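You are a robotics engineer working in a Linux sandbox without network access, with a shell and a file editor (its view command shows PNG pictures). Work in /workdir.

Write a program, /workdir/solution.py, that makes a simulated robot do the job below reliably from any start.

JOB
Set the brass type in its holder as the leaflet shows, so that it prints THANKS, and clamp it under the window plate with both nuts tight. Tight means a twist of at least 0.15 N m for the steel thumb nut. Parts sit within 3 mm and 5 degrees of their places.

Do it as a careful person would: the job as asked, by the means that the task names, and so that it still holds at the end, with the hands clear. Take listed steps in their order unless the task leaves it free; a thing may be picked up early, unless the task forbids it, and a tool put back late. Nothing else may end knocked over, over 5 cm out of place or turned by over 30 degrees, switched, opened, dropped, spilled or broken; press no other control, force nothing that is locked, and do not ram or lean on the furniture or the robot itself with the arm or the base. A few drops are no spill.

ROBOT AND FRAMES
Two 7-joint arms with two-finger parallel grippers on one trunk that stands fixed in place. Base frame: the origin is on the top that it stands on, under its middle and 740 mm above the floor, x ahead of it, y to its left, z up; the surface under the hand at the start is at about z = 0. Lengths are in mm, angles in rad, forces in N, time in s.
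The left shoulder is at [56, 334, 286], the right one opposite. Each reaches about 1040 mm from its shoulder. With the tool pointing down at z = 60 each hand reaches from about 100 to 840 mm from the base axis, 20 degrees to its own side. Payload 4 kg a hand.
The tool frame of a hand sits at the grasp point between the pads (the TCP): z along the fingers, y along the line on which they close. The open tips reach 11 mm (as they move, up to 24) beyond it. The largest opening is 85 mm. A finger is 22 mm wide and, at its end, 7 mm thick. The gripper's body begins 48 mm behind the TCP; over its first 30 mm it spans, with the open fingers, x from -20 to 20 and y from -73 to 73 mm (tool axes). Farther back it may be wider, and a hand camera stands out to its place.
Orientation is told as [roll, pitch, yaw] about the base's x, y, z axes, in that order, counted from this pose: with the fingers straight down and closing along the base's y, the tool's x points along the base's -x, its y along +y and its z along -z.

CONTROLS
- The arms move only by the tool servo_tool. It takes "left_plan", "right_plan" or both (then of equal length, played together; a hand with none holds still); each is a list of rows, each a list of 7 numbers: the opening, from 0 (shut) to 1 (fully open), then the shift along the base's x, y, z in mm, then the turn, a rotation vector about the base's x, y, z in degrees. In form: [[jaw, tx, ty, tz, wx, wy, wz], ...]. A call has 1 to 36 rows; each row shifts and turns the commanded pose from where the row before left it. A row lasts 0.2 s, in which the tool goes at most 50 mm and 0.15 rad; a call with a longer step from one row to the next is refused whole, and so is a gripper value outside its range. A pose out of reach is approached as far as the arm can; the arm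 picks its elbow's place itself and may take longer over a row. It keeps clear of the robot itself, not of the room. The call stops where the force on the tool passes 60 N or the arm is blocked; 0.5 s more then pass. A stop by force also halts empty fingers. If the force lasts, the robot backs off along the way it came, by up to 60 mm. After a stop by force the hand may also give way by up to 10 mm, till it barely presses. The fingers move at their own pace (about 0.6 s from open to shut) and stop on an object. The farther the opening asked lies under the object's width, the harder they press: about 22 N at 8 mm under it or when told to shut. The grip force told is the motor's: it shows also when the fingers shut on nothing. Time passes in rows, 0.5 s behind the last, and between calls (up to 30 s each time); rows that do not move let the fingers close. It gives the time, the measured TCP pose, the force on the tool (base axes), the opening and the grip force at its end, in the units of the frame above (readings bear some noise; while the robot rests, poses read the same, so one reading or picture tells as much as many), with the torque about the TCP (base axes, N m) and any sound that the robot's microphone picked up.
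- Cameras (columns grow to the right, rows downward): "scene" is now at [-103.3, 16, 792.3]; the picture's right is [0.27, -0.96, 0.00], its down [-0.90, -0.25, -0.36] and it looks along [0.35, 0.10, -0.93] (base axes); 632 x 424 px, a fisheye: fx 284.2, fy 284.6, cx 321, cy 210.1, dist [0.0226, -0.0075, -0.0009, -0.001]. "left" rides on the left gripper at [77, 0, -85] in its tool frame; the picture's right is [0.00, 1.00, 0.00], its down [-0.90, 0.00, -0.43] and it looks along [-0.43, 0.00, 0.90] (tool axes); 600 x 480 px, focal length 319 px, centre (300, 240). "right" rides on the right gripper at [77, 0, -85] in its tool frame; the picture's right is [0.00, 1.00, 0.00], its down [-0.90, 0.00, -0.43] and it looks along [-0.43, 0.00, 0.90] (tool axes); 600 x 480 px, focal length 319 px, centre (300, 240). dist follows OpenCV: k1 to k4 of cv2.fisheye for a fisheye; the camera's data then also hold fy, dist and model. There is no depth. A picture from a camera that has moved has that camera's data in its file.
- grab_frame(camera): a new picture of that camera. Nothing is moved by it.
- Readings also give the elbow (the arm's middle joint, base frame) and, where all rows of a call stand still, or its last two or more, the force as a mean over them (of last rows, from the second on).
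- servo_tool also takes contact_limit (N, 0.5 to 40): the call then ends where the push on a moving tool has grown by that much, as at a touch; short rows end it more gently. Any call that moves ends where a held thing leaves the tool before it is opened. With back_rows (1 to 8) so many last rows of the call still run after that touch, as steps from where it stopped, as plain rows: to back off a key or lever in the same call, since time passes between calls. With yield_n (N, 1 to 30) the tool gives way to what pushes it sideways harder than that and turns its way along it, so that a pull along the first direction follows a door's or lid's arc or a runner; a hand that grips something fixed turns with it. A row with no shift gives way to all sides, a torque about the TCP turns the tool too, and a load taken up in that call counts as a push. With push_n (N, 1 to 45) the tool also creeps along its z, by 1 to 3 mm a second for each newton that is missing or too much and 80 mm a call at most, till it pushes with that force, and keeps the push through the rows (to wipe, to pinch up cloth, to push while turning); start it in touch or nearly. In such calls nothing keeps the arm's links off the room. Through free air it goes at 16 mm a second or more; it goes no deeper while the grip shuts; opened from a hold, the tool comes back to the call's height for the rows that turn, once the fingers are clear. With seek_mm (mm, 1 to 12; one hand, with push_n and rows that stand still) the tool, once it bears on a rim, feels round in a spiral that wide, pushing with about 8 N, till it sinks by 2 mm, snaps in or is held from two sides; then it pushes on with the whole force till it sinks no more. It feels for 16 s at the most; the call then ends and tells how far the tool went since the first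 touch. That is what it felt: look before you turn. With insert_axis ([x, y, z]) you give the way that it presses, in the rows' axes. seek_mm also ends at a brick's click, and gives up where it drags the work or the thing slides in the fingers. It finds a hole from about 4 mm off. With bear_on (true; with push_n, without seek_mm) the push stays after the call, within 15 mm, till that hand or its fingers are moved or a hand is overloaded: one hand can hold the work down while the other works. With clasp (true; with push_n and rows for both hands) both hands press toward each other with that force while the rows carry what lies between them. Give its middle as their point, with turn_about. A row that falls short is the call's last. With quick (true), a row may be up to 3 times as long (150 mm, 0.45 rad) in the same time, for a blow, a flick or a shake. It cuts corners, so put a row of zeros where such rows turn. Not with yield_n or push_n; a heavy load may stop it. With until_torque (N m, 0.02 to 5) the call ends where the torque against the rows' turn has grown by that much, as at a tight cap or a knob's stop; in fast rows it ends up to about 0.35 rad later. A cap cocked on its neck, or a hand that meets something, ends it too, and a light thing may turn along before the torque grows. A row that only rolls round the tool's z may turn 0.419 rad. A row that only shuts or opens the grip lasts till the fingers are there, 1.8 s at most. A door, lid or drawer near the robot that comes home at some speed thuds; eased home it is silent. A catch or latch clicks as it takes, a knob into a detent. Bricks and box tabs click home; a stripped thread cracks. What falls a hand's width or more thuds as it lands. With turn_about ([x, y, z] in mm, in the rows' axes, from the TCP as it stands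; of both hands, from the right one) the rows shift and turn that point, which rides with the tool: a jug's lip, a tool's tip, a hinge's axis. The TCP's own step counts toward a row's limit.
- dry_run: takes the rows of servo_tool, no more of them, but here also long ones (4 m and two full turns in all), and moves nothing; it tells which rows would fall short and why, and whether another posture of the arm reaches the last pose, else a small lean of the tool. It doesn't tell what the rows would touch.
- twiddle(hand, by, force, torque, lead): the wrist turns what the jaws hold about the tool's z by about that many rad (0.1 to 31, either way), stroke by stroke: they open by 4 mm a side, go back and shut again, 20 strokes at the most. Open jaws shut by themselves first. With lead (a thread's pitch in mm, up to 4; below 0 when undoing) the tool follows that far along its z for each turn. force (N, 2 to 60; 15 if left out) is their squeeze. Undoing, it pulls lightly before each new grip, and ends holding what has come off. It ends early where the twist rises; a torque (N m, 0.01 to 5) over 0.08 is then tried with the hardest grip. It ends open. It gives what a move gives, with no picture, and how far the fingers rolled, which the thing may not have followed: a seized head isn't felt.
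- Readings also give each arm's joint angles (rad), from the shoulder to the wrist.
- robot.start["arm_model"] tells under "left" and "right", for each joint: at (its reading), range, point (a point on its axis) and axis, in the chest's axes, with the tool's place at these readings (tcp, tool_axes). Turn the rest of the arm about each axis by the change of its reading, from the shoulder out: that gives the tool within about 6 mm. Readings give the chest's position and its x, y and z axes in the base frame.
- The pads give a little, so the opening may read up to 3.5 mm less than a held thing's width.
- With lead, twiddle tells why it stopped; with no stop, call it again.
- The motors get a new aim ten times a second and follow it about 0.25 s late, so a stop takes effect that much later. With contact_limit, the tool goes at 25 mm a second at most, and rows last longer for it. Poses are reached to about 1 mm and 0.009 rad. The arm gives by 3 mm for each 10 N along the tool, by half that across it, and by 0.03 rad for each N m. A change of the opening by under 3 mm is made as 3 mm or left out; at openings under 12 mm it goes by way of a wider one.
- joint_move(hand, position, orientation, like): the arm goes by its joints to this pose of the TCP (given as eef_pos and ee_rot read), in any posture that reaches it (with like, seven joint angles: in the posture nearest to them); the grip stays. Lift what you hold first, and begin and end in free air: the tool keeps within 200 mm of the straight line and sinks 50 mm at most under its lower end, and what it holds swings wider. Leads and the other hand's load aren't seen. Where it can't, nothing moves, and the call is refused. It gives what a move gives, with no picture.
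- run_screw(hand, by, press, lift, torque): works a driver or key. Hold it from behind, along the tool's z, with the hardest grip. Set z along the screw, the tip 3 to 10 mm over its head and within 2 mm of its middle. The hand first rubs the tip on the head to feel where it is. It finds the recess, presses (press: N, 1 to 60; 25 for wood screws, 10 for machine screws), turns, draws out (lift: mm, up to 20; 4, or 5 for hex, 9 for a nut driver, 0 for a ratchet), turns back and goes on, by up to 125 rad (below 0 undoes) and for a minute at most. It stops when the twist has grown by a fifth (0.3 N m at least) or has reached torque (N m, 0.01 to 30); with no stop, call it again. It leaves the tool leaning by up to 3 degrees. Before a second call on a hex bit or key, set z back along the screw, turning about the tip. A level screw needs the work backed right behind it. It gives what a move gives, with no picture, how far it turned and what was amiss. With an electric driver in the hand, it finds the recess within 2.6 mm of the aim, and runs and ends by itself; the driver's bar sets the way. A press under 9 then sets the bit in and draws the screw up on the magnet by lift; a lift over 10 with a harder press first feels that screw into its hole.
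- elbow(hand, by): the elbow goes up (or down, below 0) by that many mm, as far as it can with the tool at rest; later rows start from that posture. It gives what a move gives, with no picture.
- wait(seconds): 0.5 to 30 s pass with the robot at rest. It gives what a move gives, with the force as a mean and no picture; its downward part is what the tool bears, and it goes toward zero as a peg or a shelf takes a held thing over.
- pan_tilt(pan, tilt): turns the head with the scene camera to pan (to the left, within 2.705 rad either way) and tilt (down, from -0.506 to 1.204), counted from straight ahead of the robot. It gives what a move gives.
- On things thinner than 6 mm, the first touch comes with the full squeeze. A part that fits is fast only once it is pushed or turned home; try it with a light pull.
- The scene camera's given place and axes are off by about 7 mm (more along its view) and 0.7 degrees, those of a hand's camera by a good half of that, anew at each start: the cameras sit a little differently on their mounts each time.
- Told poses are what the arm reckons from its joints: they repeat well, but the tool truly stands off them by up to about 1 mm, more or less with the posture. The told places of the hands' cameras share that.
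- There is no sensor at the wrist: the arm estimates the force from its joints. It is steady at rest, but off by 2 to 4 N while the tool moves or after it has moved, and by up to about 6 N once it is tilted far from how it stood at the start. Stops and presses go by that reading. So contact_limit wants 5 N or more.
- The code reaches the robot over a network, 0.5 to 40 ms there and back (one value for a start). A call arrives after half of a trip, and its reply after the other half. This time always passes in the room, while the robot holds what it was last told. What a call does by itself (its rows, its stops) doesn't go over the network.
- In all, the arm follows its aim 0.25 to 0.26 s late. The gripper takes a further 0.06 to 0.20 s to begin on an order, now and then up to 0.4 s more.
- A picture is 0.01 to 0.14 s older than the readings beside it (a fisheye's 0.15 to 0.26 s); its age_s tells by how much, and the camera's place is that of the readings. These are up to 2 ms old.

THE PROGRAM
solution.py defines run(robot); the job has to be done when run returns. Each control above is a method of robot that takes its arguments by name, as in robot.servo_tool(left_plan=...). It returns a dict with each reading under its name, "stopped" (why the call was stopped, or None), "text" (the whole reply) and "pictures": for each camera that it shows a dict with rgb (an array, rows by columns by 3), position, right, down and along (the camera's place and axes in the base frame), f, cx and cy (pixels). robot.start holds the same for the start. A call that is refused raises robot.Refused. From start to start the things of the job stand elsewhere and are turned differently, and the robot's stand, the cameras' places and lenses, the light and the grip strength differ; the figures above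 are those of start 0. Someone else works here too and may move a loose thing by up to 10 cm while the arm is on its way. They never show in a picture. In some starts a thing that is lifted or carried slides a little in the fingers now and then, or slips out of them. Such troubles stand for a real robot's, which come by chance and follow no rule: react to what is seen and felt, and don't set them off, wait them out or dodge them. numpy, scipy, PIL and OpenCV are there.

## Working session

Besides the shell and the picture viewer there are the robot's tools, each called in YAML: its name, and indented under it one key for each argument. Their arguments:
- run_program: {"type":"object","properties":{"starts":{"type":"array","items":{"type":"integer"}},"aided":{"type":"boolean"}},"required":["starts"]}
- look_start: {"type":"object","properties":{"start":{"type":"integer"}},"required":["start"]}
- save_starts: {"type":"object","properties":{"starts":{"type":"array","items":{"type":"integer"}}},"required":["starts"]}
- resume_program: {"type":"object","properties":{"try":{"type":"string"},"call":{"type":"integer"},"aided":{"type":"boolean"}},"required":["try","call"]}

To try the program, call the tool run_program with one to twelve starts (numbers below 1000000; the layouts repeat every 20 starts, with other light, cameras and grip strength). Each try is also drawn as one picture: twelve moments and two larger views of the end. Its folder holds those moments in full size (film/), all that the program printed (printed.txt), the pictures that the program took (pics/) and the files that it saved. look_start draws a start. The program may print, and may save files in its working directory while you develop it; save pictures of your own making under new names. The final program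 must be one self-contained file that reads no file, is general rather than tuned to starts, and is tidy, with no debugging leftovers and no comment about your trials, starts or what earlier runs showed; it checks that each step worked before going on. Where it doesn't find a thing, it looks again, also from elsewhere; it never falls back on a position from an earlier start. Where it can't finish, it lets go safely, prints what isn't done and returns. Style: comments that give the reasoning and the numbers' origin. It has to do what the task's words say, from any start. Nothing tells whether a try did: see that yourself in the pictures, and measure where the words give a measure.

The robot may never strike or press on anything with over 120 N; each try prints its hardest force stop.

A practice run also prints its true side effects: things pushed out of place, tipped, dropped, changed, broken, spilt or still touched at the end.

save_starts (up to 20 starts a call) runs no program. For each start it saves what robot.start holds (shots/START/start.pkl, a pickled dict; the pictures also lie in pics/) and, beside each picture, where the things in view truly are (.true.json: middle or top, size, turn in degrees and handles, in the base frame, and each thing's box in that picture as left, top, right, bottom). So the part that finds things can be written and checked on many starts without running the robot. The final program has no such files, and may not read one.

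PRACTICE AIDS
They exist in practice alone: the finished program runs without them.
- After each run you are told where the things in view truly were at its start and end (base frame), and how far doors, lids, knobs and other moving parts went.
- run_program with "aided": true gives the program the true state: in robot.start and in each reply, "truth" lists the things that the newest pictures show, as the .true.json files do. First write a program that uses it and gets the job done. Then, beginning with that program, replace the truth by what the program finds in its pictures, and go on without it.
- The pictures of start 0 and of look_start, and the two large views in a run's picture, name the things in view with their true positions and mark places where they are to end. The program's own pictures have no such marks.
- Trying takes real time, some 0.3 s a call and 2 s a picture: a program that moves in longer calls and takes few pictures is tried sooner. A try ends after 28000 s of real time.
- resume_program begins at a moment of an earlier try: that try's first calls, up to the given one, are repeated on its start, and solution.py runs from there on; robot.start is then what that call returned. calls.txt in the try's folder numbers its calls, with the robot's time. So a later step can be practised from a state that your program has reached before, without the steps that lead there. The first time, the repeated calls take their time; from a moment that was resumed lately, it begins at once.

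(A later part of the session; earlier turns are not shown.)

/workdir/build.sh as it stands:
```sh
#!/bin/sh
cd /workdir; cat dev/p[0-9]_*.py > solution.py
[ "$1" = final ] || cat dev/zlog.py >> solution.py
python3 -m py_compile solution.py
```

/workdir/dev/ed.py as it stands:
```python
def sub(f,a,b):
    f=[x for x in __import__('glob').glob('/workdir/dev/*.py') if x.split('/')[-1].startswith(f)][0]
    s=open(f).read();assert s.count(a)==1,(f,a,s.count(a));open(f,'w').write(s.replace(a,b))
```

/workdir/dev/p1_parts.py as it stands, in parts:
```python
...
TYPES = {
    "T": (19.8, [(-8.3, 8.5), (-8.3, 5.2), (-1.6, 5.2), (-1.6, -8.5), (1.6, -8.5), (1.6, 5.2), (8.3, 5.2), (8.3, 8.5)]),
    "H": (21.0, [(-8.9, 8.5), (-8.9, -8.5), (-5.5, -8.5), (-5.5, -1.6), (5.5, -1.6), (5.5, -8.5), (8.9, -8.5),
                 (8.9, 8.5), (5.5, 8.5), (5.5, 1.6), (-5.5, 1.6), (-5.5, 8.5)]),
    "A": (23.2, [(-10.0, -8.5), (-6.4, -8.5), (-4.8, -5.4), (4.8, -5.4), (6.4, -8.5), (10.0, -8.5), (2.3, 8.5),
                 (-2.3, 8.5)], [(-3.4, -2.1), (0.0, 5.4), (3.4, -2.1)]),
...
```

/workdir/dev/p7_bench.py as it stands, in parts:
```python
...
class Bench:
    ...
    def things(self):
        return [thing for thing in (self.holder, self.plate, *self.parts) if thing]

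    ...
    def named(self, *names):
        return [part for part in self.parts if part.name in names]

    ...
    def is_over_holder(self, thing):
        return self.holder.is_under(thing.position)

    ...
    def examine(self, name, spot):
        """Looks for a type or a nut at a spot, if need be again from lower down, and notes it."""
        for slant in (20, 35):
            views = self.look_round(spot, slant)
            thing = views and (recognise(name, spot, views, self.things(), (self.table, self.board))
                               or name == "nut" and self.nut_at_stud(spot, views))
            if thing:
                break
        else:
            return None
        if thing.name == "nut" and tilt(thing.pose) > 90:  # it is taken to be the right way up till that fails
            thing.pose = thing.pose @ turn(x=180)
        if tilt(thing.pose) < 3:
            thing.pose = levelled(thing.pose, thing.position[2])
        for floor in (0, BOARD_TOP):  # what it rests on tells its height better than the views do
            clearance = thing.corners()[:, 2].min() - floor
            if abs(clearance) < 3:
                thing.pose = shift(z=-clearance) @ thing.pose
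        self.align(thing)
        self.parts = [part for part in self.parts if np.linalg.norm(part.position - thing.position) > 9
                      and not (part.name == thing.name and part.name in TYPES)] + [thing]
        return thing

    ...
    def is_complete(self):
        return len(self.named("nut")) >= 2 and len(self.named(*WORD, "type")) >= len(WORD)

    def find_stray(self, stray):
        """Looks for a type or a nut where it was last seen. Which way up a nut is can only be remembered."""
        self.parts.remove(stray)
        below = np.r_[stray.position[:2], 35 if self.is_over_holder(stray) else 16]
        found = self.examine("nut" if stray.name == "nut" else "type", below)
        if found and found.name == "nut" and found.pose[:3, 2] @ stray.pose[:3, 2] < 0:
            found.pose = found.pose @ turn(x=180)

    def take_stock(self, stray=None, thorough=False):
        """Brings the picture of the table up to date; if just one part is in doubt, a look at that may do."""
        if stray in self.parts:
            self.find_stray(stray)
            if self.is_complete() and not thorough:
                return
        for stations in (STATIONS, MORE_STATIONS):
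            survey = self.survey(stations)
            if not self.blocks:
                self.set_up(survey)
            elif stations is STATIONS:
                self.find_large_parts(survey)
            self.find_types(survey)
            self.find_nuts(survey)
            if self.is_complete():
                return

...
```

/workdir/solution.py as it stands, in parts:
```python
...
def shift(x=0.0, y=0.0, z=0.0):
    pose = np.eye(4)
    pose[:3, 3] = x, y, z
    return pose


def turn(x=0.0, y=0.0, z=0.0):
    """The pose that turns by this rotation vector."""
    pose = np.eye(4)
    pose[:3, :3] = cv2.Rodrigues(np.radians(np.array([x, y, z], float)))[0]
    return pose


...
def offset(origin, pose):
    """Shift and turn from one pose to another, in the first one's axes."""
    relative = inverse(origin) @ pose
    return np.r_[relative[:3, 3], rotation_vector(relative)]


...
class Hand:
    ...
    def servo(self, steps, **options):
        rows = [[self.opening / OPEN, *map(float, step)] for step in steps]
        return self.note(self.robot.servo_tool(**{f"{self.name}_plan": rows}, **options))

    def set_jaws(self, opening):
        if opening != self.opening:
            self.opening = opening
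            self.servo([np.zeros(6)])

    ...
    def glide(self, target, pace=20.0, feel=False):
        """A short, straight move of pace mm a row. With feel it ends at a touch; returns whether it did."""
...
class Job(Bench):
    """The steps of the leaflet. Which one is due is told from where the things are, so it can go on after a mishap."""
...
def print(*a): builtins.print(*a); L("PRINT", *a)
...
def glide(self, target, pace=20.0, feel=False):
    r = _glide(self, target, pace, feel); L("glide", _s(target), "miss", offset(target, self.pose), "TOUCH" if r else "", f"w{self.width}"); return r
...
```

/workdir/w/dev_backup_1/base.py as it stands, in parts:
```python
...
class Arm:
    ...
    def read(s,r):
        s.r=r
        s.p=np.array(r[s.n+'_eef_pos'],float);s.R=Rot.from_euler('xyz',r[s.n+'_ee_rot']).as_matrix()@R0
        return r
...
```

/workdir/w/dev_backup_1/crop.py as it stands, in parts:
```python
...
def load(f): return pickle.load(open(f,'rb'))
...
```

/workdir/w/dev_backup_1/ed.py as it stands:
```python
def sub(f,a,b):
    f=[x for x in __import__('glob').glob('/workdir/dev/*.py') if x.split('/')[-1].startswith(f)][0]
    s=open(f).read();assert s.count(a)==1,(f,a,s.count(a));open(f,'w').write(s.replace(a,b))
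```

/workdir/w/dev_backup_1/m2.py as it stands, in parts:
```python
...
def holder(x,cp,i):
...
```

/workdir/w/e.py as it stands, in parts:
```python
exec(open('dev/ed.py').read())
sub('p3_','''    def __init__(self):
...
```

View /workdir/w/a.png

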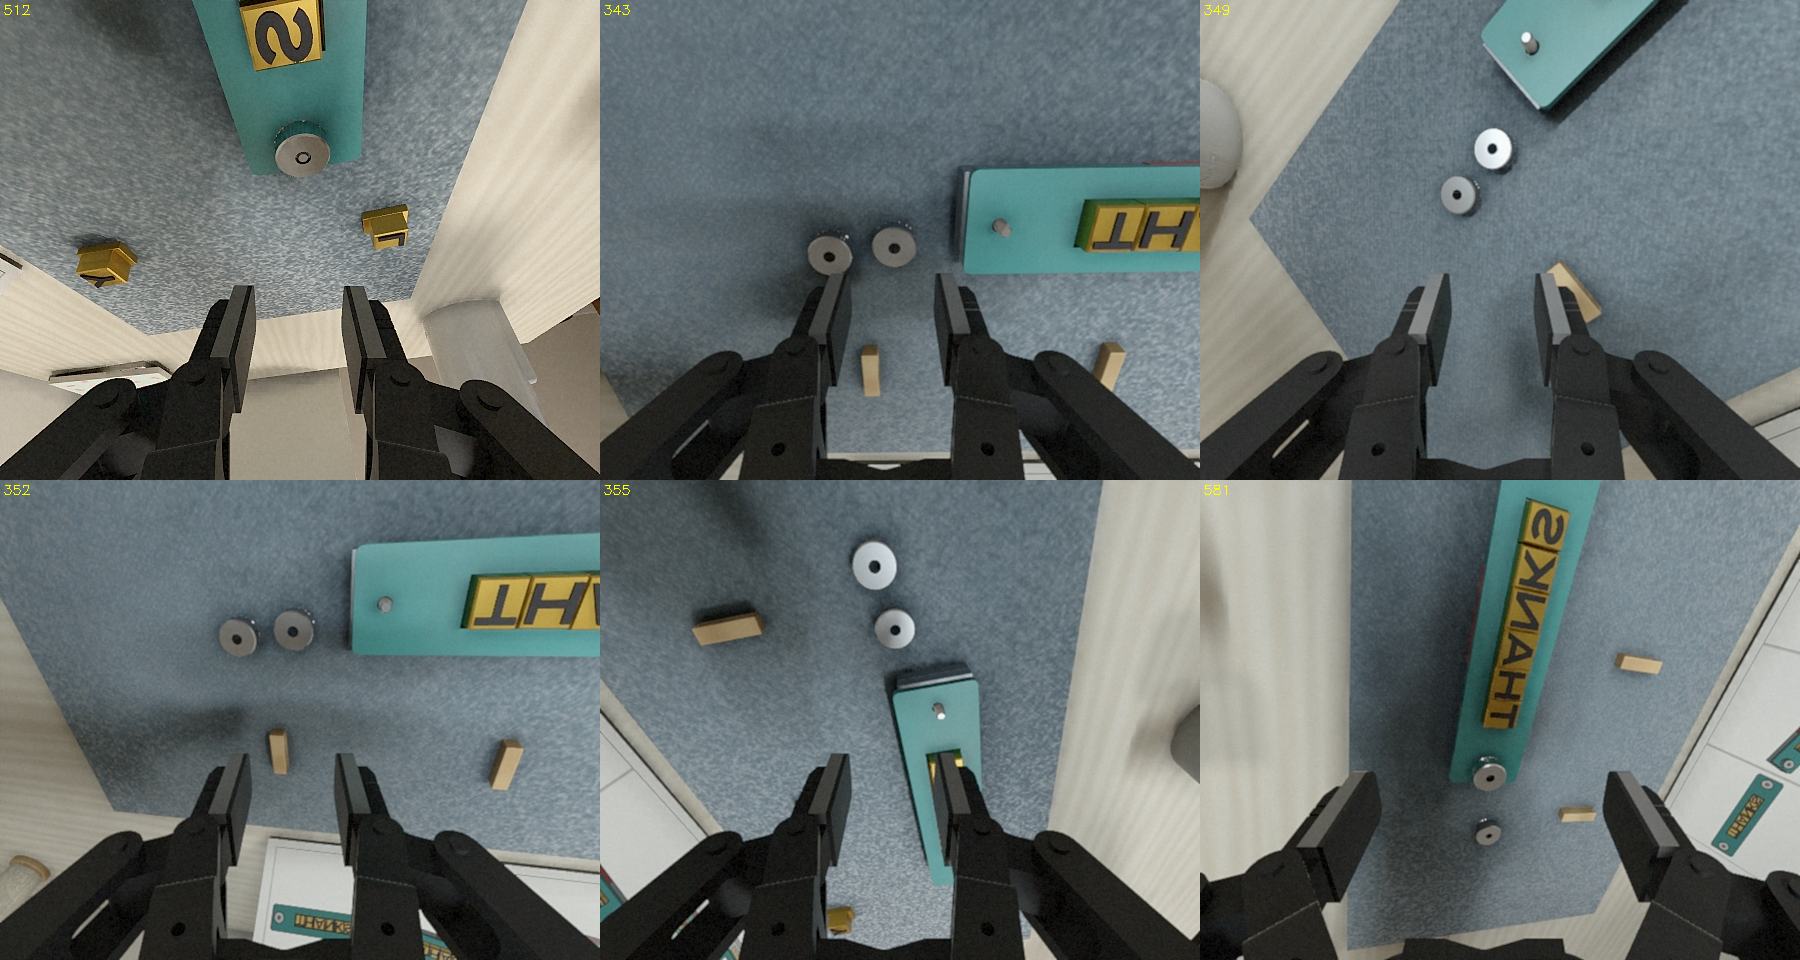

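```bash
cd /workdir; cat > w/e1.py <<'E'
exec(open('dev/ed.py').read())
sub('p7_','''        if stray in self.parts:
            self.find_stray(stray)
            if self.is_complete() and not thorough:
                return
''','''        loose = [nut for nut in self.named("nut") if not self.is_over_holder(nut)]  # a survey cannot vouch for these
        doubtful = [part for part in self.parts if part is stray or thorough and part in loose]
        for part in doubtful:
            self.find_stray(part)
        if doubtful and self.is_complete() and not thorough:
            return
''')
sub('p7_','''        self.parts.remove(stray)
''','''        self.parts = [part for part in self.parts if part is not stray]
''')
sub('p7_','''        for slant in (20, 35):
''','''        ground = [self.table, self.board]
        if name == "nut":  # so that no glyph of the row passes for one
            ground += filter(self.is_over_holder, self.named(*TYPES))
        for slant in (20, 35):
''')
sub('p7_','self.things(), (self.table, self.board))','self.things(), ground)')
E
python3 w/e1.py; F='dry \|> confirm\|> sight\|> release\|< choose\|> choose\|TRUTH\|glide'; grep -v "$F" runs/026_start10/log.txt | grep -B4 -A22 "plate has slipped" | cut -c1-170; grep -h "recognise" runs/026*/log.txt | grep -c None;  grep -h "< slack" runs/026*/log.txt | awk '{printf "%s ", $NF}'
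```

```text
[ 323    496   542]    fit plate[345.07 -48.72  22.77   0.06  -0.46 -90.89] by [-0.27  0.37 -0.4  -0.02  0.2   0.06] met 0.92 views [323]
[ 323    496   542]   > take plate[345.07 -48.72  22.77   0.06  -0.46 -90.89] grip[  0.     0.    12.65   0.     0.   180.  ]w52.0
[ 327    501   547]  fit plate[344.99 -49.1   22.44   0.27  -0.45 -91.05] by [ 0.38 -0.08 -0.33 -0.01  0.21 -0.17] met 1.00 views [327]
[ 328    502   550]  STOPPED servo_tool stopped in row 3 (right hand): the held thing left the tool; the commanded pose is now the measured one
[ 328    502   550] PRINT While trying to lay the plate on: the plate has slipped out of the fingers.
[ 328    502   550] > recover plate[345.29 -49.2   67.24   0.27  -0.45 -91.05] False
[ 328    502   550]  > get_clear
[ 330    504   551]  > take_stock plate[345.29 -49.2   67.24   0.27  -0.45 -91.05] False
[ 330    504   551]   > survey ((260,150,280,0),(260,230,300,90),(260,30,300,90),(270,100,280,180))
[ 349    562   594]   > find_large_parts .
[ 349    562   595]    > find_again plate[345.29 -49.2   67.24   0.27  -0.45 -91.05] (plate[345.92 -48.07  21.41  -0.59  -1.19  90.32],plate[345.29 -49.2   67.24   0.27  
[ 358    574   606]     fit plate[345.39 -48.23  23.18  -0.18  -0.12  90.41] by [-0.17  0.49  1.77  1.07 -0.41  0.08] met 0.99 views [352, 355, 358]
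[ 358    574   606]    < find_again [345.39 -48.23  23.18  -0.18  -0.12 -89.59]
[ 358    574   607]    > find_again holder[235.83  42.83  25.25  -0.04  -0.08 -90.84] (holder[235.83  42.83  25.25  -0.04  -0.08 -90.84],holder[237.  45.  25.   0.   0.  
[ 367    593   622]     fit holder[235.91  42.86  25.1    0.01   0.21 -90.9 ] by [-0.02  0.09 -0.16 -0.28  0.04 -0.07] met 0.94 views [361, 364, 367]
[ 367    593   622]    < find_again [235.91  42.86  25.1    0.01   0.21 -90.9 ]
[ 367    593   622]   > find_types .
[ 367    593   622]   > find_nuts .
[ 367    593   623]  > inspect_row
[ 376    604   632]   fit holder[235.76  42.44  25.28  -0.06   0.1  -90.88] by [ 0.42 -0.15  0.28 -0.1  -0.06  0.02] met 0.97 views [370, 373, 376]
[ 376    604   632]    fit K[235.89  75.61  28.96  -0.26  -0.13 -90.5 ] by [-0.24 -0.32 -0.12  0.11 -0.07 -0.75] met 0.88 views [370, 373, 376]
[ 376    604   632]    fit T[234.95 -11.22  28.81   0.02  -0.29 -91.21] by [ 0.05 -0.05  0.07  0.18 -0.02  0.45] met 0.84 views [370, 373, 376]
[ 376    604   632]    fit N[235.94  54.2   29.21  -0.19  -0.11 -90.58] by [-0.12 -0.2   0.03  0.11 -0.07 -0.33] met 0.90 views [370, 373, 376]
[ 376    604   632]    fit A[235.93  31.54  29.07  -0.32  -0.27 -90.69] by [-0.01 -0.12  0.1   0.19 -0.1  -0.58] met 0.86 views [370, 373, 376]
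[ 376    604   632]    fit S[236.55  95.92  29.02  -0.15  -0.1  -90.58] by [-0.36 -0.13 -0.18  0.07 -0.04 -0.65] met 0.87 views [370, 373, 376]
[ 376    604   633]    fit H[235.66   9.69  29.03  -0.09  -0.26 -90.35] by [-0.08 -0.07  0.06  0.16  0.03  0.41] met 0.86 views [370, 373, 376]
[ 376    604   633] > lay_plate
18
3.78 0.29 4.13 0.48 4.75 0.01 4.19 0.18 3.97 -0.19 4.09 -0.17 4.19 0.23 4.16 0.65 3.93 -0.05 3.64 0.23 4.14 0.30 4.23 -0.37 4.12 0.29 4.86 0.38 3.64 0.13 3.83 0.20 4.14 0.28 4.86 0.37 4.96 0.60 4.81 0.07 4.28 0.42 4.32 0.33 4.07 0.33 4.65 -0.01 
```

```bash
cd /workdir; cat > w/mkdrop.py <<'E'
import pickle,numpy as np,sys
S=eval(sys.argv[1])
D={tuple(np.round(pickle.load(open(f'shots/{s}/start.pkl','rb'))['left_eef_pos'],1).tolist()):v for s,v in S.items()}
open('dev/x_drop.py','w').write(f'''

_DROPS = {D!r}
_sight = Job.sight_load
def sight_load(self, hand):
    todo = _S.setdefault('drops', dict(min(_DROPS.items(), key=lambda e: np.linalg.norm(np.array(e[0]) - hand.robot.start['left_eef_pos']))[1]))
    if hand.load.name in todo:
        x, y, yaw = todo.pop(hand.load.name); H = self.holder.pose
        if hand.load.name == 'nut': x *= np.sign(offset(H, hand.pose)[0])
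        hand.glide(shift(*H[:3, :3] @ (x, y, 0)) @ hand.pose @ turn(z=yaw)); print('FORCED', hand.load.name, x, y, yaw)
        hand.set_jaws(min(85, hand.width + 14)); hand.servo([np.zeros(6)] * 3); hand.set_jaws(0)
    _sight(self, hand)
Job.sight_load = sight_load
''')
E
python3 w/mkdrop.py "{1:dict(A=(0,0,0),plate=(0,0,0),nut=(0,0,0)),2:dict(N=(22,0,0),plate=(0,15,0),nut=(-60,0,0)),4:dict(S=(0,0,0),plate=(0,35,0),nut=(-20,10,0)),5:dict(K=(0,20,0),plate=(10,55,0),nut=(10,25,0)),6:dict(T=(0,0,0),plate=(40,-25,10),nut=(5,0,0)),7:dict(H=(0,35,0),plate=(20,0,0),nut=(-101,0,0)),9:dict(S=(50,0,0),plate=(-30,70,0),nut=(0,-30,0)),13:dict(T=(20,95,0),plate=(5,5,5),nut=(25,0,0)),15:dict(A=(-40,0,20),plate=(0,-15,0),nut=(-30,-15,0)),17:dict(H=(10,8,0),plate=(50,30,0),nut=(2,2,0))}"; ./build.sh; cat dev/x_drop.py >> solution.py; python3 -m py_compile solution.py
```

```text
(no output)
```

run_program:
  starts: [1,2,4,5,6,7,9,13,15,17]
  aided: true

```text
start 1: the program ran to its end; ended at 1681 s after 757 calls; force stops 0; side effects: none; picture: runs/027_start1/film.png
truly, at the start (base frame, mm): type holder middle [225.0, -22.0, 24.0], turned -88.0 degrees; brass letter t type middle [334.0, 101.0, 20.0], turned 105.0 degrees; brass letter h type middle [138.0, 59.0, 20.0], turned -26.0 degrees; brass letter a type middle [250.0, 274.0, 20.0], turned -144.0 degrees; brass letter n type middle [300.0, 187.0, 20.0], turned -90.0 degrees; brass letter k type middle [272.0, 11.0, 20.0], turned -178.0 degrees; brass letter s type middle [236.0, 147.0, 20.0], turned -91.0 degrees; window plate middle [338.0, -109.0, 21.0], turned -88.0 degrees; steel thumb nut middle [158.0, 115.0, 13.0], turned 164.0 degrees; steel thumb nut middle [402.0, -68.0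, 13.0], turned 141.0 degrees; stamp leaflet middle [564.0, -27.0, 133.0], turned -92.0 degrees; type project board middle [280.0, -21.0, 9.0], turned -88.0 degrees; brass letter y type middle [366.0, 167.0, 20.0], turned -87.0 degrees; floral paper pad middle [569.0, 520.0, 14.0], turned -97.0 degrees; script paper pad middle [574.0, 525.0, 5.0], turned -86.0 degrees; brass letter l type middle [170.0, 167.0, 20.0], turned -84.0 degrees
truly, at the end (base frame, mm): type holder middle [226.0, -23.0, 24.0], turned -89.0 degrees; brass letter t type middle [226.0, -76.0, 30.0], turned -89.0 degrees; brass letter h type middle [226.0, -55.0, 30.0], turned -89.0 degrees; brass letter a type middle [226.0, -33.0, 30.0], turned -89.0 degrees; brass letter n type middle [226.0, -11.0, 30.0], turned -89.0 degrees; brass letter k type middle [225.0, 11.0, 30.0], turned -89.0 degrees; brass letter s type middle [224.0, 32.0, 30.0], turned -89.0 degrees; window plate middle [226.0, -22.0, 28.0], turned -89.0 degrees; steel thumb nut middle [224.0, 78.0, 35.0], turned 63.0 degrees; steel thumb nut middle [228.0, -124.0, 35.0], turned -29.0 degrees
FORCED A 0 0 0
While trying to set the A: the A has slipped out of the fingers.
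While trying to set the S: the S is not where it was.
FORCED plate 0 0 0
While trying to lay the plate on: the plate has slipped out of the fingers.
FORCED nut 0.0 0 0
While trying to put the first nut on: the nut has slipped out of the fingers.
While trying to put the first nut on: there is no clear way to put the nut down.
Done: THANKS is set and clamped.

start 2: the program ran to its end; ended at 1818 s after 956 calls; force stops 0; side effects: none; picture: runs/027_start2/film.png
truly, at the start (base frame, mm): type holder middle [281.0, -31.0, 24.0], turned -90.0 degrees; brass letter t type middle [436.0, 48.0, 20.0], turned -75.0 degrees; brass letter h type middle [218.0, 81.0, 20.0], turned 162.0 degrees; brass letter a type middle [355.0, 238.0, 20.0], turned 58.0 degrees; brass letter n type middle [383.0, 64.0, 20.0], turned -20.0 degrees; brass letter k type middle [472.0, 140.0, 20.0], turned -116.0 degrees; brass letter s type middle [295.0, 278.0, 20.0], turned 72.0 degrees; window plate middle [390.0, -121.0, 21.0], turned -90.0 degrees; steel thumb nut middle [153.0, -167.0, 5.0], turned 69.0 degrees; steel thumb nut middle [333.0, -38.0, 13.0], turned 59.0 degrees; stamp leaflet middle [616.0, -37.0, 133.0], turned -90.0 degrees; type project board middle [336.0, -31.0, 9.0], turned -90.0 degrees; brass letter y type middle [427.0, 153.0, 20.0], turned -89.0 degrees; brass letter l type middle [232.0, 160.0, 20.0], turned -86.0 degrees
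truly, at the end (base frame, mm): type holder middle [281.0, -31.0, 24.0], turned -90.0 degrees; brass letter t type middle [280.0, -84.0, 30.0], turned -90.0 degrees; brass letter h type middle [280.0, -63.0, 30.0], turned 89.0 degrees; brass letter a type middle [281.0, -41.0, 30.0], turned -91.0 degrees; brass letter n type middle [280.0, -37.0, 53.0], turned -91.0 degrees; brass letter k type middle [472.0, 140.0, 20.0], turned -116.0 degrees; brass letter s type middle [295.0, 278.0, 20.0], turned 72.0 degrees; window plate middle [390.0, -121.0, 21.0], turned -90.0 degrees; steel thumb nut middle [153.0, -167.0, 5.0], turned 69.0 degrees; steel thumb nut middle [333.0, -38.0, 13.0], turned 59.0 degrees
While trying to set the A: the A has slipped out of the fingers.
FORCED N 22 0 0
While trying to set the N: the N has slipped out of the fingers.
While trying to look round: the A is not set right.
While trying to set the A: the A has not been found.
While trying to set the A: the A has not been found.
While trying to set the A: the A has not been found.
While trying to set the A: the A has not been found.
While trying to set the A: the A has not been found.
While trying to set the A: the A has not been found.
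While trying to set the A: the A has not been found.
While trying to set the A: the A has not been found.
While trying to set the A: the A has not been found.
Not done: set the A, set the N, set the K, set the S, lay the plate on, put the first nut on, put the second nut on, tighten the first nut, tighten the second nut

start 4: the program ran to its end; ended at 1218 s after 588 calls; force stops 0; side effects: none; picture: runs/027_start4/film.png
truly, at the start (base frame, mm): type holder middle [284.0, -15.0, 24.0], turned -90.0 degrees; brass letter t type middle [427.0, 66.0, 20.0], turned 26.0 degrees; brass letter h type middle [218.0, -80.0, 20.0], turned 33.0 degrees; brass letter a type middle [347.0, 272.0, 20.0], turned -103.0 degrees; brass letter n type middle [371.0, 97.0, 20.0], turned -105.0 degrees; brass letter k type middle [320.0, -181.0, 20.0], turned 131.0 degrees; brass letter s type middle [299.0, 154.0, 20.0], turned -93.0 degrees; window plate middle [394.0, -105.0, 21.0], turned -90.0 degrees; steel thumb nut middle [147.0, -98.0, 5.0], turned 0.0 degrees; steel thumb nut middle [338.0, -88.0, 13.0], turned 28.0 degrees; stamp leaflet middle [611.0, -45.0, 133.0], turned -90.0 degrees; brass letter y type middle [429.0, 170.0, 20.0], turned -89.0 degrees; type project board middle [339.0, -15.0, 9.0], turned -90.0 degrees; brass letter l type middle [234.0, 176.0, 20.0], turned -86.0 degrees
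truly, at the end (base frame, mm): type holder middle [283.0, -15.0, 24.0], turned -90.0 degrees; brass letter t type middle [283.0, -68.0, 30.0], turned -91.0 degrees; brass letter h type middle [283.0, -48.0, 30.0], turned 90.0 degrees; brass letter a type middle [283.0, -26.0, 30.0], turned -90.0 degrees; brass letter n type middle [284.0, -3.0, 30.0], turned -90.0 degrees; brass letter k type middle [284.0, 18.0, 30.0], turned -90.0 degrees; brass letter s type middle [284.0, 39.0, 30.0], turned -91.0 degrees; window plate middle [284.0, -15.0, 28.0], turned -90.0 degrees; steel thumb nut middle [283.0, 86.0, 35.0], turned -99.0 degrees; steel thumb nut middle [283.0, -116.0, 35.0], turned -145.0 degrees
FORCED S 0 0 0
While trying to set the S: the S has slipped out of the fingers.
FORCED plate 0 35 0
While trying to lay the plate on: the plate has slipped out of the fingers.
FORCED nut -20.0 10 0
While trying to put the first nut on: the nut has slipped out of the fingers.
Done: THANKS is set and clamped.

start 5: the program ran to its end; ended at 1421 s after 692 calls; force stops 0; side effects: none; picture: runs/027_start5/film.png
truly, at the start (base frame, mm): type holder middle [234.0, -65.0, 24.0], turned -90.0 degrees; brass letter t type middle [436.0, -45.0, 20.0], turned 103.0 degrees; brass letter a type middle [384.0, 161.0, 20.0], turned 87.0 degrees; brass letter n type middle [374.0, 79.0, 20.0], turned -51.0 degrees; brass letter k type middle [416.0, -189.0, 20.0], turned -46.0 degrees; brass letter s type middle [288.0, 212.0, 20.0], turned -83.0 degrees; window plate middle [344.0, -155.0, 21.0], turned -90.0 degrees; steel thumb nut middle [64.0, -162.0, 5.0], turned 30.0 degrees; steel thumb nut middle [427.0, -117.0, 13.0], turned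 -65.0 degrees; stamp leaflet middle [570.0, -55.0, 133.0], turned -90.0 degrees; brass letter y type middle [379.0, 120.0, 20.0], turned -89.0 degrees; type project board middle [289.0, -65.0, 9.0], turned -90.0 degrees; brass letter l type middle [184.0, 126.0, 20.0], turned -86.0 degrees
truly, at the end (base frame, mm): type holder middle [233.0, -65.0, 24.0], turned -90.0 degrees; brass letter t type middle [233.0, -118.0, 30.0], turned -90.0 degrees; brass letter h type middle [233.0, -98.0, 30.0], turned -90.0 degrees; brass letter a type middle [234.0, -76.0, 30.0], turned -90.0 degrees; brass letter n type middle [234.0, -52.0, 30.0], turned -90.0 degrees; brass letter k type middle [233.0, -30.0, 30.0], turned -90.0 degrees; brass letter s type middle [233.0, -11.0, 30.0], turned -90.0 degrees; window plate middle [234.0, -66.0, 28.0], turned -90.0 degrees; steel thumb nut middle [233.0, -166.0, 35.0], turned -70.0 degrees; steel thumb nut middle [234.0, 36.0, 35.0], turned -169.0 degrees
FORCED K 0 20 0
While trying to set the K: the K has slipped out of the fingers.
FORCED plate 10 55 0
While trying to lay the plate on: the plate has slipped out of the fingers.
FORCED nut 10.0 25 0
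While trying to put the first nut on: the nut has slipped out of the fingers.
Done: THANKS is set and clamped.

start 6: the program ran to its end; ended at 2145 s after 1011 calls; force stops 0; side effects: none; picture: runs/027_start6/film.png
truly, at the start (base frame, mm): type holder middle [234.0, -115.0, 24.0], turned -90.0 degrees; brass letter t type middle [286.0, 45.0, 20.0], turned 19.0 degrees; brass letter h type middle [122.0, 17.0, 15.0], turned -17.0 degrees; brass letter a type middle [325.0, 147.0, 20.0], turned 135.0 degrees; brass letter n type middle [434.0, 74.0, 20.0], turned -122.0 degrees; brass letter k type middle [357.0, 29.0, 20.0], turned 85.0 degrees; brass letter s type middle [380.0, 120.0, 20.0], turned 21.0 degrees; window plate middle [344.0, -205.0, 21.0], turned -90.0 degrees; steel thumb nut middle [130.0, -99.0, 9.0], turned -100.0 degrees; steel thumb nut middle [260.0, -277.0, 13.0], turned 113.0 degrees; stamp leaflet middle [570.0, -106.0, 133.0], turned -90.0 degrees; brass letter y type middle [379.0, 70.0, 20.0], turned -89.0 degrees; type project board middle [289.0, -115.0, 9.0], turned -90.0 degrees; brass letter l type middle [184.0, 76.0, 20.0], turned -86.0 degrees
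truly, at the end (base frame, mm): type holder middle [233.0, -115.0, 24.0], turned -90.0 degrees; brass letter t type middle [233.0, -168.0, 30.0], turned -90.0 degrees; brass letter h type middle [234.0, -148.0, 30.0], turned -90.0 degrees; brass letter a type middle [233.0, -126.0, 30.0], turned -90.0 degrees; brass letter n type middle [234.0, -103.0, 30.0], turned -90.0 degrees; brass letter k type middle [234.0, -81.0, 30.0], turned -90.0 degrees; brass letter s type middle [233.0, -61.0, 30.0], turned -90.0 degrees; window plate middle [234.0, -114.0, 28.0], turned -90.0 degrees; steel thumb nut middle [233.0, -14.0, 35.0], turned 101.0 degrees; steel thumb nut middle [234.0, -216.0, 35.0], turned 77.0 degrees
FORCED T 0 0 0
While trying to set the T: the T has slipped out of the fingers.
While trying to set the A: the A has slipped out of the fingers.
While trying to set the S: the S has slipped out of the fingers.
FORCED plate 40 -25 10
While trying to lay the plate on: the plate has slipped out of the fingers.
While trying to put the plate back: the fingers have not got the plate.
While trying to lay the plate on: there is no way to grip the plate.
While trying to put the first nut on: the nut has slipped out of the fingers.
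FORCED nut 5.0 0 0
While trying to put the first nut on: the nut has slipped out of the fingers.
Done: THANKS is set and clamped.

start 7: the program ran to its end; ended at 1738 s after 838 calls; force stops 0; side effects: none; picture: runs/027_start7/film.png
truly, at the start (base frame, mm): type holder middle [284.0, 6.0, 24.0], turned -92.0 degrees; brass letter t type middle [365.0, 197.0, 20.0], turned 148.0 degrees; brass letter h type middle [70.0, 169.0, 12.0], turned -151.0 degrees; brass letter a type middle [296.0, 298.0, 20.0], turned 150.0 degrees; brass letter n type middle [309.0, 182.0, 20.0], turned -177.0 degrees; brass letter k type middle [484.0, 76.0, 20.0], turned 8.0 degrees; brass letter s type middle [439.0, 231.0, 20.0], turned 115.0 degrees; window plate middle [391.0, -87.0, 21.0], turned -92.0 degrees; steel thumb nut middle [183.0, 139.0, 9.0], turned 8.0 degrees; steel thumb nut middle [332.0, -43.0, 13.0], turned 94.0 degrees; type project board middle [339.0, 4.0, 9.0], turned -92.0 degrees; stamp leaflet middle [620.0, 3.0, 133.0], turned -90.0 degrees; floral paper pad middle [619.0, 520.0, 14.0], turned -97.0 degrees; brass letter y type middle [434.0, 186.0, 20.0], turned -91.0 degrees; script paper pad middle [624.0, 525.0, 5.0], turned -86.0 degrees; brass letter l type middle [240.0, 198.0, 20.0], turned -87.0 degrees
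truly, at the end (base frame, mm): type holder middle [283.0, 5.0, 24.0], turned -92.0 degrees; brass letter t type middle [282.0, -48.0, 30.0], turned -92.0 degrees; brass letter h type middle [282.0, -27.0, 30.0], turned -92.0 degrees; brass letter a type middle [284.0, -5.0, 30.0], turned -92.0 degrees; brass letter n type middle [283.0, 17.0, 30.0], turned -92.0 degrees; brass letter k type middle [285.0, 39.0, 30.0], turned -92.0 degrees; brass letter s type middle [285.0, 59.0, 30.0], turned 88.0 degrees; window plate middle [283.0, 5.0, 28.0], turned -92.0 degrees; steel thumb nut middle [287.0, 106.0, 35.0], turned -173.0 degrees; steel thumb nut middle [280.0, -96.0, 35.0], turned -97.0 degrees
FORCED H 0 35 0
While trying to set the H: the H has slipped out of the fingers.
While trying to set the N: the N has slipped out of the fingers.
While trying to set the K: the K has slipped out of the fingers.
FORCED plate 20 0 0
While trying to lay the plate on: the plate has slipped out of the fingers.
FORCED nut -101.0 0 0
While trying to put the first nut on: the nut has slipped out of the fingers.
Done: THANKS is set and clamped.

start 9: the program ran to its end; ended at 2869 s after 1347 calls; force stops 0; side effects: none; picture: runs/027_start9/film.png
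truly, at the start (base frame, mm): type holder middle [282.0, 6.0, 24.0], turned -89.0 degrees; brass letter t type middle [399.0, 114.0, 20.0], turned 153.0 degrees; brass letter h type middle [237.0, 281.0, 20.0], turned -146.0 degrees; brass letter a type middle [414.0, 292.0, 20.0], turned -85.0 degrees; brass letter n type middle [485.0, -9.0, 20.0], turned -55.0 degrees; brass letter k type middle [343.0, -70.0, 20.0], turned 10.0 degrees; brass letter s type middle [344.0, 276.0, 20.0], turned 81.0 degrees; window plate middle [394.0, -81.0, 21.0], turned -89.0 degrees; steel thumb nut middle [235.0, -130.0, 13.0], turned -24.0 degrees; steel thumb nut middle [330.0, -168.0, 13.0], turned 95.0 degrees; stamp leaflet middle [614.0, -15.0, 133.0], turned -90.0 degrees; brass letter y type middle [423.0, 195.0, 20.0], turned -88.0 degrees; type project board middle [337.0, 7.0, 9.0], turned -89.0 degrees; brass letter l type middle [227.0, 196.0, 20.0], turned -84.0 degrees; floral paper pad middle [619.0, 520.0, 14.0], turned -97.0 degrees; script paper pad middle [624.0, 525.0, 5.0], turned -86.0 degrees
truly, at the end (base frame, mm): type holder middle [282.0, 6.0, 24.0], turned -89.0 degrees; brass letter t type middle [283.0, -48.0, 30.0], turned -89.0 degrees; brass letter h type middle [283.0, -27.0, 30.0], turned -89.0 degrees; brass letter a type middle [282.0, -5.0, 30.0], turned -89.0 degrees; brass letter n type middle [282.0, 18.0, 30.0], turned -89.0 degrees; brass letter k type middle [281.0, 40.0, 30.0], turned -89.0 degrees; brass letter s type middle [280.0, 60.0, 30.0], turned -89.0 degrees; window plate middle [282.0, 6.0, 28.0], turned -89.0 degrees; steel thumb nut middle [284.0, -95.0, 35.0], turned -60.0 degrees; steel thumb nut middle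 [280.0, 107.0, 35.0], turned 2.0 degrees
FORCED S 50 0 0
While trying to set the S: the S has slipped out of the fingers.
While trying to look round: the A is not set right.
While trying to look round: the N is not set right.
While trying to set the A: there is no way to grip the type.
While trying to set the A: there is no way to grip the type.
While trying to set the A: there is no way to grip the type.
FORCED plate -30 70 0
While trying to lay the plate on: the plate has slipped out of the fingers.
FORCED nut 0.0 -30 0
While trying to put the first nut on: the nut has slipped out of the fingers.
Done: THANKS is set and clamped.

start 13: the program ran to its end; ended at 2435 s after 1199 calls; force stops 0; side effects: none; picture: runs/027_start13/film.png
truly, at the start (base frame, mm): type holder middle [288.0, -58.0, 24.0], turned -89.0 degrees; brass letter t type middle [346.0, 38.0, 20.0], turned 93.0 degrees; brass letter h type middle [217.0, 244.0, 20.0], turned 103.0 degrees; brass letter a type middle [328.0, 267.0, 20.0], turned 107.0 degrees; brass letter n type middle [344.0, -60.0, 20.0], turned 167.0 degrees; brass letter k type middle [386.0, 152.0, 20.0], turned 179.0 degrees; brass letter s type middle [396.0, 240.0, 20.0], turned -78.0 degrees; window plate middle [400.0, -145.0, 21.0], turned -89.0 degrees; steel thumb nut middle [190.0, -169.0, 10.0], turned 40.0 degrees; steel thumb nut middle [342.0, -229.0, 13.0], turned -13.0 degrees; stamp leaflet middle [614.0, -15.0, 133.0], turned -90.0 degrees; brass letter y type middle [428.0, 130.0, 20.0], turned -88.0 degrees; type project board middle [343.0, -57.0, 9.0], turned -89.0 degrees; brass letter l type middle [233.0, 132.0, 20.0], turned -84.0 degrees
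truly, at the end (base frame, mm): type holder middle [288.0, -58.0, 24.0], turned -88.0 degrees; brass letter t type middle [289.0, -112.0, 30.0], turned -88.0 degrees; brass letter h type middle [289.0, -91.0, 30.0], turned 92.0 degrees; brass letter a type middle [288.0, -69.0, 30.0], turned -88.0 degrees; brass letter n type middle [288.0, -46.0, 30.0], turned 92.0 degrees; brass letter k type middle [287.0, -25.0, 30.0], turned -88.0 degrees; brass letter s type middle [287.0, -5.0, 30.0], turned -89.0 degrees; window plate middle [288.0, -58.0, 28.0], turned -88.0 degrees; steel thumb nut middle [285.0, 43.0, 35.0], turned 167.0 degrees
FORCED T 20 95 0
While trying to set the T: the T has slipped out of the fingers.
FORCED plate 5 5 5
While trying to lay the plate on: the plate has slipped out of the fingers.
While trying to put the plate back: the fingers have not got the plate.
While trying to put the plate back: the fingers have not got the plate.
While trying to look round: the right hand has fallen short.
While trying to put the plate back: the fingers have not got the plate.
While trying to put the plate back: the fingers have not got the plate.
While trying to look round: the right hand has fallen short.
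While trying to put the plate back: the fingers have not got the plate.
While trying to look round: the left hand has fallen short.
While trying to put the plate back: the fingers have not got the plate.
While trying to look round: the right hand has fallen short.
While trying to lay the plate on: the fingers have not got the plate.
FORCED nut 25.0 0 0
While trying to put the first nut on: the nut has slipped out of the fingers.
Done: THANKS is set and clamped.

start 15: the program ran to its end; ended at 3166 s after 1512 calls; force stops 0; side effects: none; picture: runs/027_start15/film.png
truly, at the start (base frame, mm): type holder middle [234.0, -15.0, 24.0], turned -90.0 degrees; brass letter t type middle [424.0, -42.0, 20.0], turned -61.0 degrees; brass letter h type middle [95.0, -24.0, 12.0], turned 164.0 degrees; brass letter a type middle [319.0, 279.0, 20.0], turned -40.0 degrees; brass letter n type middle [294.0, 71.0, 20.0], turned -129.0 degrees; brass letter k type middle [397.0, 39.0, 20.0], turned 86.0 degrees; brass letter s type middle [260.0, 262.0, 20.0], turned -69.0 degrees; window plate middle [344.0, -105.0, 21.0], turned -90.0 degrees; steel thumb nut middle [81.0, -91.0, 5.0], turned 54.0 degrees; steel thumb nut middle [280.0, -202.0, 13.0], turned -70.0 degrees; stamp leaflet middle [571.0, -24.0, 133.0], turned -90.0 degrees; brass letter y type middle [379.0, 170.0, 20.0], turned -89.0 degrees; type project board middle [289.0, -15.0, 9.0], turned -90.0 degrees; floral paper pad middle [569.0, 520.0, 14.0], turned -97.0 degrees; script paper pad middle [574.0, 525.0, 5.0], turned -86.0 degrees; brass letter l type middle [184.0, 176.0, 20.0], turned -86.0 degrees
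truly, at the end (base frame, mm): type holder middle [234.0, -15.0, 24.0], turned -90.0 degrees; brass letter t type middle [234.0, -69.0, 30.0], turned -90.0 degrees; brass letter h type middle [234.0, -48.0, 30.0], turned -90.0 degrees; brass letter a type middle [234.0, -26.0, 30.0], turned -90.0 degrees; brass letter n type middle [234.0, -3.0, 30.0], turned -90.0 degrees; brass letter k type middle [234.0, 18.0, 30.0], turned -90.0 degrees; brass letter s type middle [234.0, 39.0, 30.0], turned -90.0 degrees; window plate middle [234.0, -15.0, 28.0], turned -90.0 degrees; steel thumb nut middle [234.0, 86.0, 39.0], turned -35.0 degrees
FORCED A -40 0 20
While trying to set the A: the A has slipped out of the fingers.
FORCED plate 0 -15 0
While trying to lay the plate on: the plate has slipped out of the fingers.
While trying to put the plate back: the fingers have not got the plate.
While trying to put the plate back: the fingers have not got the plate.
While trying to look round: the right hand has fallen short.
While trying to put the plate back: the fingers have not got the plate.
While trying to look round: the left hand has fallen short.
While trying to put the plate back: the fingers have not got the plate.
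While trying to look round: the right hand has fallen short.
While trying to put the plate back: the fingers have not got the plate.
While trying to look round: the left hand has fallen short.
FORCED nut -30.0 -15 0
While trying to put the first nut on: the nut has slipped out of the fingers.
While trying to put the first nut on: the nut has slipped out of the fingers.
While trying to put the first nut on: the nut has slipped out of the fingers.
While trying to put the first nut on: there is no clear way to put the nut down.
While trying to put the first nut on: there is no clear way to put the nut down.
While trying to look round: the nut has slipped out of the fingers.
While trying to put the first nut on: there is no way to grip the nut.
While trying to put the first nut on: there is no way to grip the nut.
While trying to put the first nut on: there is no way to grip the nut.
While trying to put the first nut on: there is no way to grip the nut.
While trying to put the first nut on: there is no way to grip the nut.
While trying to put the first nut on: there is no way to grip the nut.
While trying to put the first nut on: there is no way to grip the nut.
While trying to put the first nut on: there is no way to grip the nut.
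While trying to put the first nut on: there is no way to grip the nut.
Not done: put the first nut on, tighten the first nut, tighten the second nut

start 17: the program ran to its end; ended at 1501 s after 734 calls; force stops 0; side effects: none; picture: runs/027_start17/film.png
truly, at the start (base frame, mm): type holder middle [284.0, -115.0, 24.0], turned -90.0 degrees; brass letter t type middle [414.0, -41.0, 20.0], turned -137.0 degrees; brass letter h type middle [140.0, 41.0, 12.0], turned -102.0 degrees; brass letter a type middle [351.0, 189.0, 20.0], turned 154.0 degrees; brass letter n type middle [480.0, 86.0, 20.0], turned 2.0 degrees; brass letter k type middle [352.0, -8.0, 20.0], turned 117.0 degrees; brass letter s type middle [425.0, 130.0, 20.0], turned 159.0 degrees; window plate middle [394.0, -205.0, 21.0], turned -90.0 degrees; steel thumb nut middle [143.0, -50.0, 5.0], turned -85.0 degrees; steel thumb nut middle [337.0, -270.0, 13.0], turned 93.0 degrees; stamp leaflet middle [614.0, -102.0, 133.0], turned -91.0 degrees; brass letter y type middle [429.0, 70.0, 20.0], turned -89.0 degrees; floral paper pad middle [619.0, 420.0, 14.0], turned -97.0 degrees; script paper pad middle [624.0, 425.0, 5.0], turned -86.0 degrees; type project board middle [339.0, -115.0, 9.0], turned -90.0 degrees; brass letter l type middle [234.0, 76.0, 20.0], turned -86.0 degrees
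truly, at the end (base frame, mm): type holder middle [283.0, -115.0, 24.0], turned -90.0 degrees; brass letter t type middle [283.0, -168.0, 30.0], turned -90.0 degrees; brass letter h type middle [284.0, -148.0, 30.0], turned 90.0 degrees; brass letter a type middle [284.0, -125.0, 30.0], turned -90.0 degrees; brass letter n type middle [283.0, -103.0, 30.0], turned 90.0 degrees; brass letter k type middle [283.0, -81.0, 30.0], turned -90.0 degrees; brass letter s type middle [283.0, -61.0, 30.0], turned 91.0 degrees; window plate middle [284.0, -116.0, 28.0], turned -90.0 degrees; steel thumb nut middle [283.0, -14.0, 35.0], turned 171.0 degrees; steel thumb nut middle [283.0, -216.0, 35.0], turned -179.0 degrees
FORCED H 10 8 0
While trying to set the H: the H has slipped out of the fingers.
FORCED plate 50 30 0
While trying to lay the plate on: the plate has slipped out of the fingers.
FORCED nut 2.0 2 0
While trying to put the first nut on: the nut has slipped out of the fingers.
Done: THANKS is set and clamped.
```

```bash
cd /workdir; F='dry \|> confirm\|> sight\|> release\|< choose\|> choose\|TRUTH'; for n in 13 15; do echo == $n; grep -v "$F" runs/027_start$n/log.txt | awk '/FORCED plate/{f=1} f' | grep "pick_up\|PRINT\|TOUCH\|< find_again\|put_down\|trip\|STOPPED\|REFUSED" | cut -c1-190 | head -24; done
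```

```text
== 13
[ 387    611   561]  PRINT FORCED plate 5 5 5
[ 390    614   564] PRINT While trying to lay the plate on: the plate has slipped out of the fingers.
[ 419    685   619]    < find_again [328.68 -65.23  23.4   -0.42  23.67 -88.46]
[ 421    685   622]  > pick_up plate[328.68 -65.23  23.4   -0.42  23.67 -88.46] left grip[ 0.   11.63 20.18 18.    0.    0.  ]w14.859876200006886 26.86
[ 427    695   628] PRINT While trying to put the plate back: the fingers have not got the plate.
[ 456    764   677]    < find_again [332.6  -65.05  21.61  -0.61  21.06 -88.48]
[ 458    764   680]  > pick_up plate[332.6  -65.05  21.61  -0.61  21.06 -88.48] right grip[ 0.   11.63 20.18 18.    0.    0.  ]w14.859876200006886 26.86
[ 464    780   690] PRINT While trying to put the plate back: the fingers have not got the plate.
[ 466    782   694] PRINT While trying to look round: the right hand has fallen short.
[ 494    842   739]    < find_again [330.99 -64.96  22.49  -0.45  22.29 -88.46]
[ 496    842   741]  > pick_up plate[330.99 -64.96  22.49  -0.45  22.29 -88.46] left grip[ 0.   11.63 20.18 18.    0.    0.  ]w14.859876200006886 26.86
[ 502    852   747] PRINT While trying to put the plate back: the fingers have not got the plate.
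[ 549    938   819]    < find_again [330.69 -65.34  22.43  -0.64  22.33 -88.5 ]
[ 551    938   822]  > pick_up plate[330.69 -65.34  22.43  -0.64  22.33 -88.5 ] right grip[  0.    11.63  20.18  18.     0.   180.  ]w14.859876200006886 26.86
[ 557    946   828] PRINT While trying to put the plate back: the fingers have not got the plate.
[ 559    949   831] PRINT While trying to look round: the right hand has fallen short.
[ 605   1053   901]    < find_again [329.36 -65.29  23.42  -0.52  23.1  -88.47]
[ 607   1053   904]  > pick_up plate[329.36 -65.29  23.42  -0.52  23.1  -88.47] left grip[ 0.   12.31 18.08 18.    0.    0.  ]w14.859876200006886 26.86
[ 613   1063   910] PRINT While trying to put the plate back: the fingers have not got the plate.
[ 615   1066   912] PRINT While trying to look round: the left hand has fallen short.
[ 643   1133   958]    < find_again [333.43 -66.9   22.27  -0.43  21.08 -88.47]
[ 645   1133   961]  > pick_up plate[333.43 -66.9   22.27  -0.43  21.08 -88.47] right grip[ 0.   12.31 18.08 18.    0.    0.  ]w14.859876200006886 26.86
[ 651   1149   969] PRINT While trying to put the plate back: the fingers have not got the plate.
[ 653   1151   974] PRINT While trying to look round: the right hand has fallen short.
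== 15
[ 348    550   479]  PRINT FORCED plate 0 -15 0
[ 351    553   482] PRINT While trying to lay the plate on: the plate has slipped out of the fingers.
[ 381    628   536]    < find_again [194.44 -14.67  23.    -0.01 -23.63 -89.95]
[ 383    628   539]  > pick_up plate[194.44 -14.67  23.    -0.01 -23.63 -89.95] left grip[  0.   -11.63  20.18 -18.    -0.   180.  ]w14.859876200006886 26.86
[ 389    638   547]    STOPPED servo_tool stopped in row 1 (left hand): the held thing left the tool; the commanded pose is now the measured one
[ 389    638   547] PRINT While trying to put the plate back: the fingers have not got the plate.
[ 418    704   600]    < find_again [190.32 -15.41  22.25   0.04 -21.82 -90.06]
[ 420    704   603]  > pick_up plate[190.32 -15.41  22.25   0.04 -21.82 -90.06] right grip[  0.   -11.63  20.18 -18.     0.     0.  ]w14.859876200006886 26.86
[ 426    719   613] PRINT While trying to put the plate back: the fingers have not got the plate.
[ 428    721   617] PRINT While trying to look round: the right hand has fallen short.
[ 456    786   661]    < find_again [192.88 -14.6   22.81  -0.01 -23.2  -89.94]
[ 458    786   663]  > pick_up plate[192.88 -14.6   22.81  -0.01 -23.2  -89.94] left grip[  0.   -11.63  20.18 -18.    -0.   180.  ]w14.859876200006886 26.86
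[ 464    795   670] PRINT While trying to put the plate back: the fingers have not got the plate.
[ 466    798   675] PRINT While trying to look round: the left hand has fallen short.
[ 494    862   724]    < find_again [196.28 -15.49  23.51  -0.09 -25.19 -89.98]
[ 496    862   727]  > pick_up plate[196.28 -15.49  23.51  -0.09 -25.19 -89.98] right grip[  0.   -11.63  20.18 -18.     0.     0.  ]w14.859876200006886 26.86
[ 502    876   736] PRINT While trying to put the plate back: the fingers have not got the plate.
[ 504    879   739] PRINT While trying to look round: the right hand has fallen short.
[ 550    986   823]    < find_again [191.93 -14.4   22.39  -0.06 -22.26 -89.95]
[ 552    986   826]  > pick_up plate[191.93 -14.4   22.39  -0.06 -22.26 -89.95] left grip[  0.   -11.63  20.18 -18.    -0.   180.  ]w14.859876200006886 26.86
[ 558    995   831] PRINT While trying to put the plate back: the fingers have not got the plate.
[ 560    998   834] PRINT While trying to look round: the left hand has fallen short.
[ 606   1093   898]    < find_again [188.5  -15.27  22.18   0.02 -20.84 -90.07]
[ 608   1093   901]  > pick_up plate[188.5  -15.27  22.18   0.02 -20.84 -90.07] right grip[  0.   -12.31  18.08 -18.     0.     0.  ]w14.859876200006886 26.86
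```

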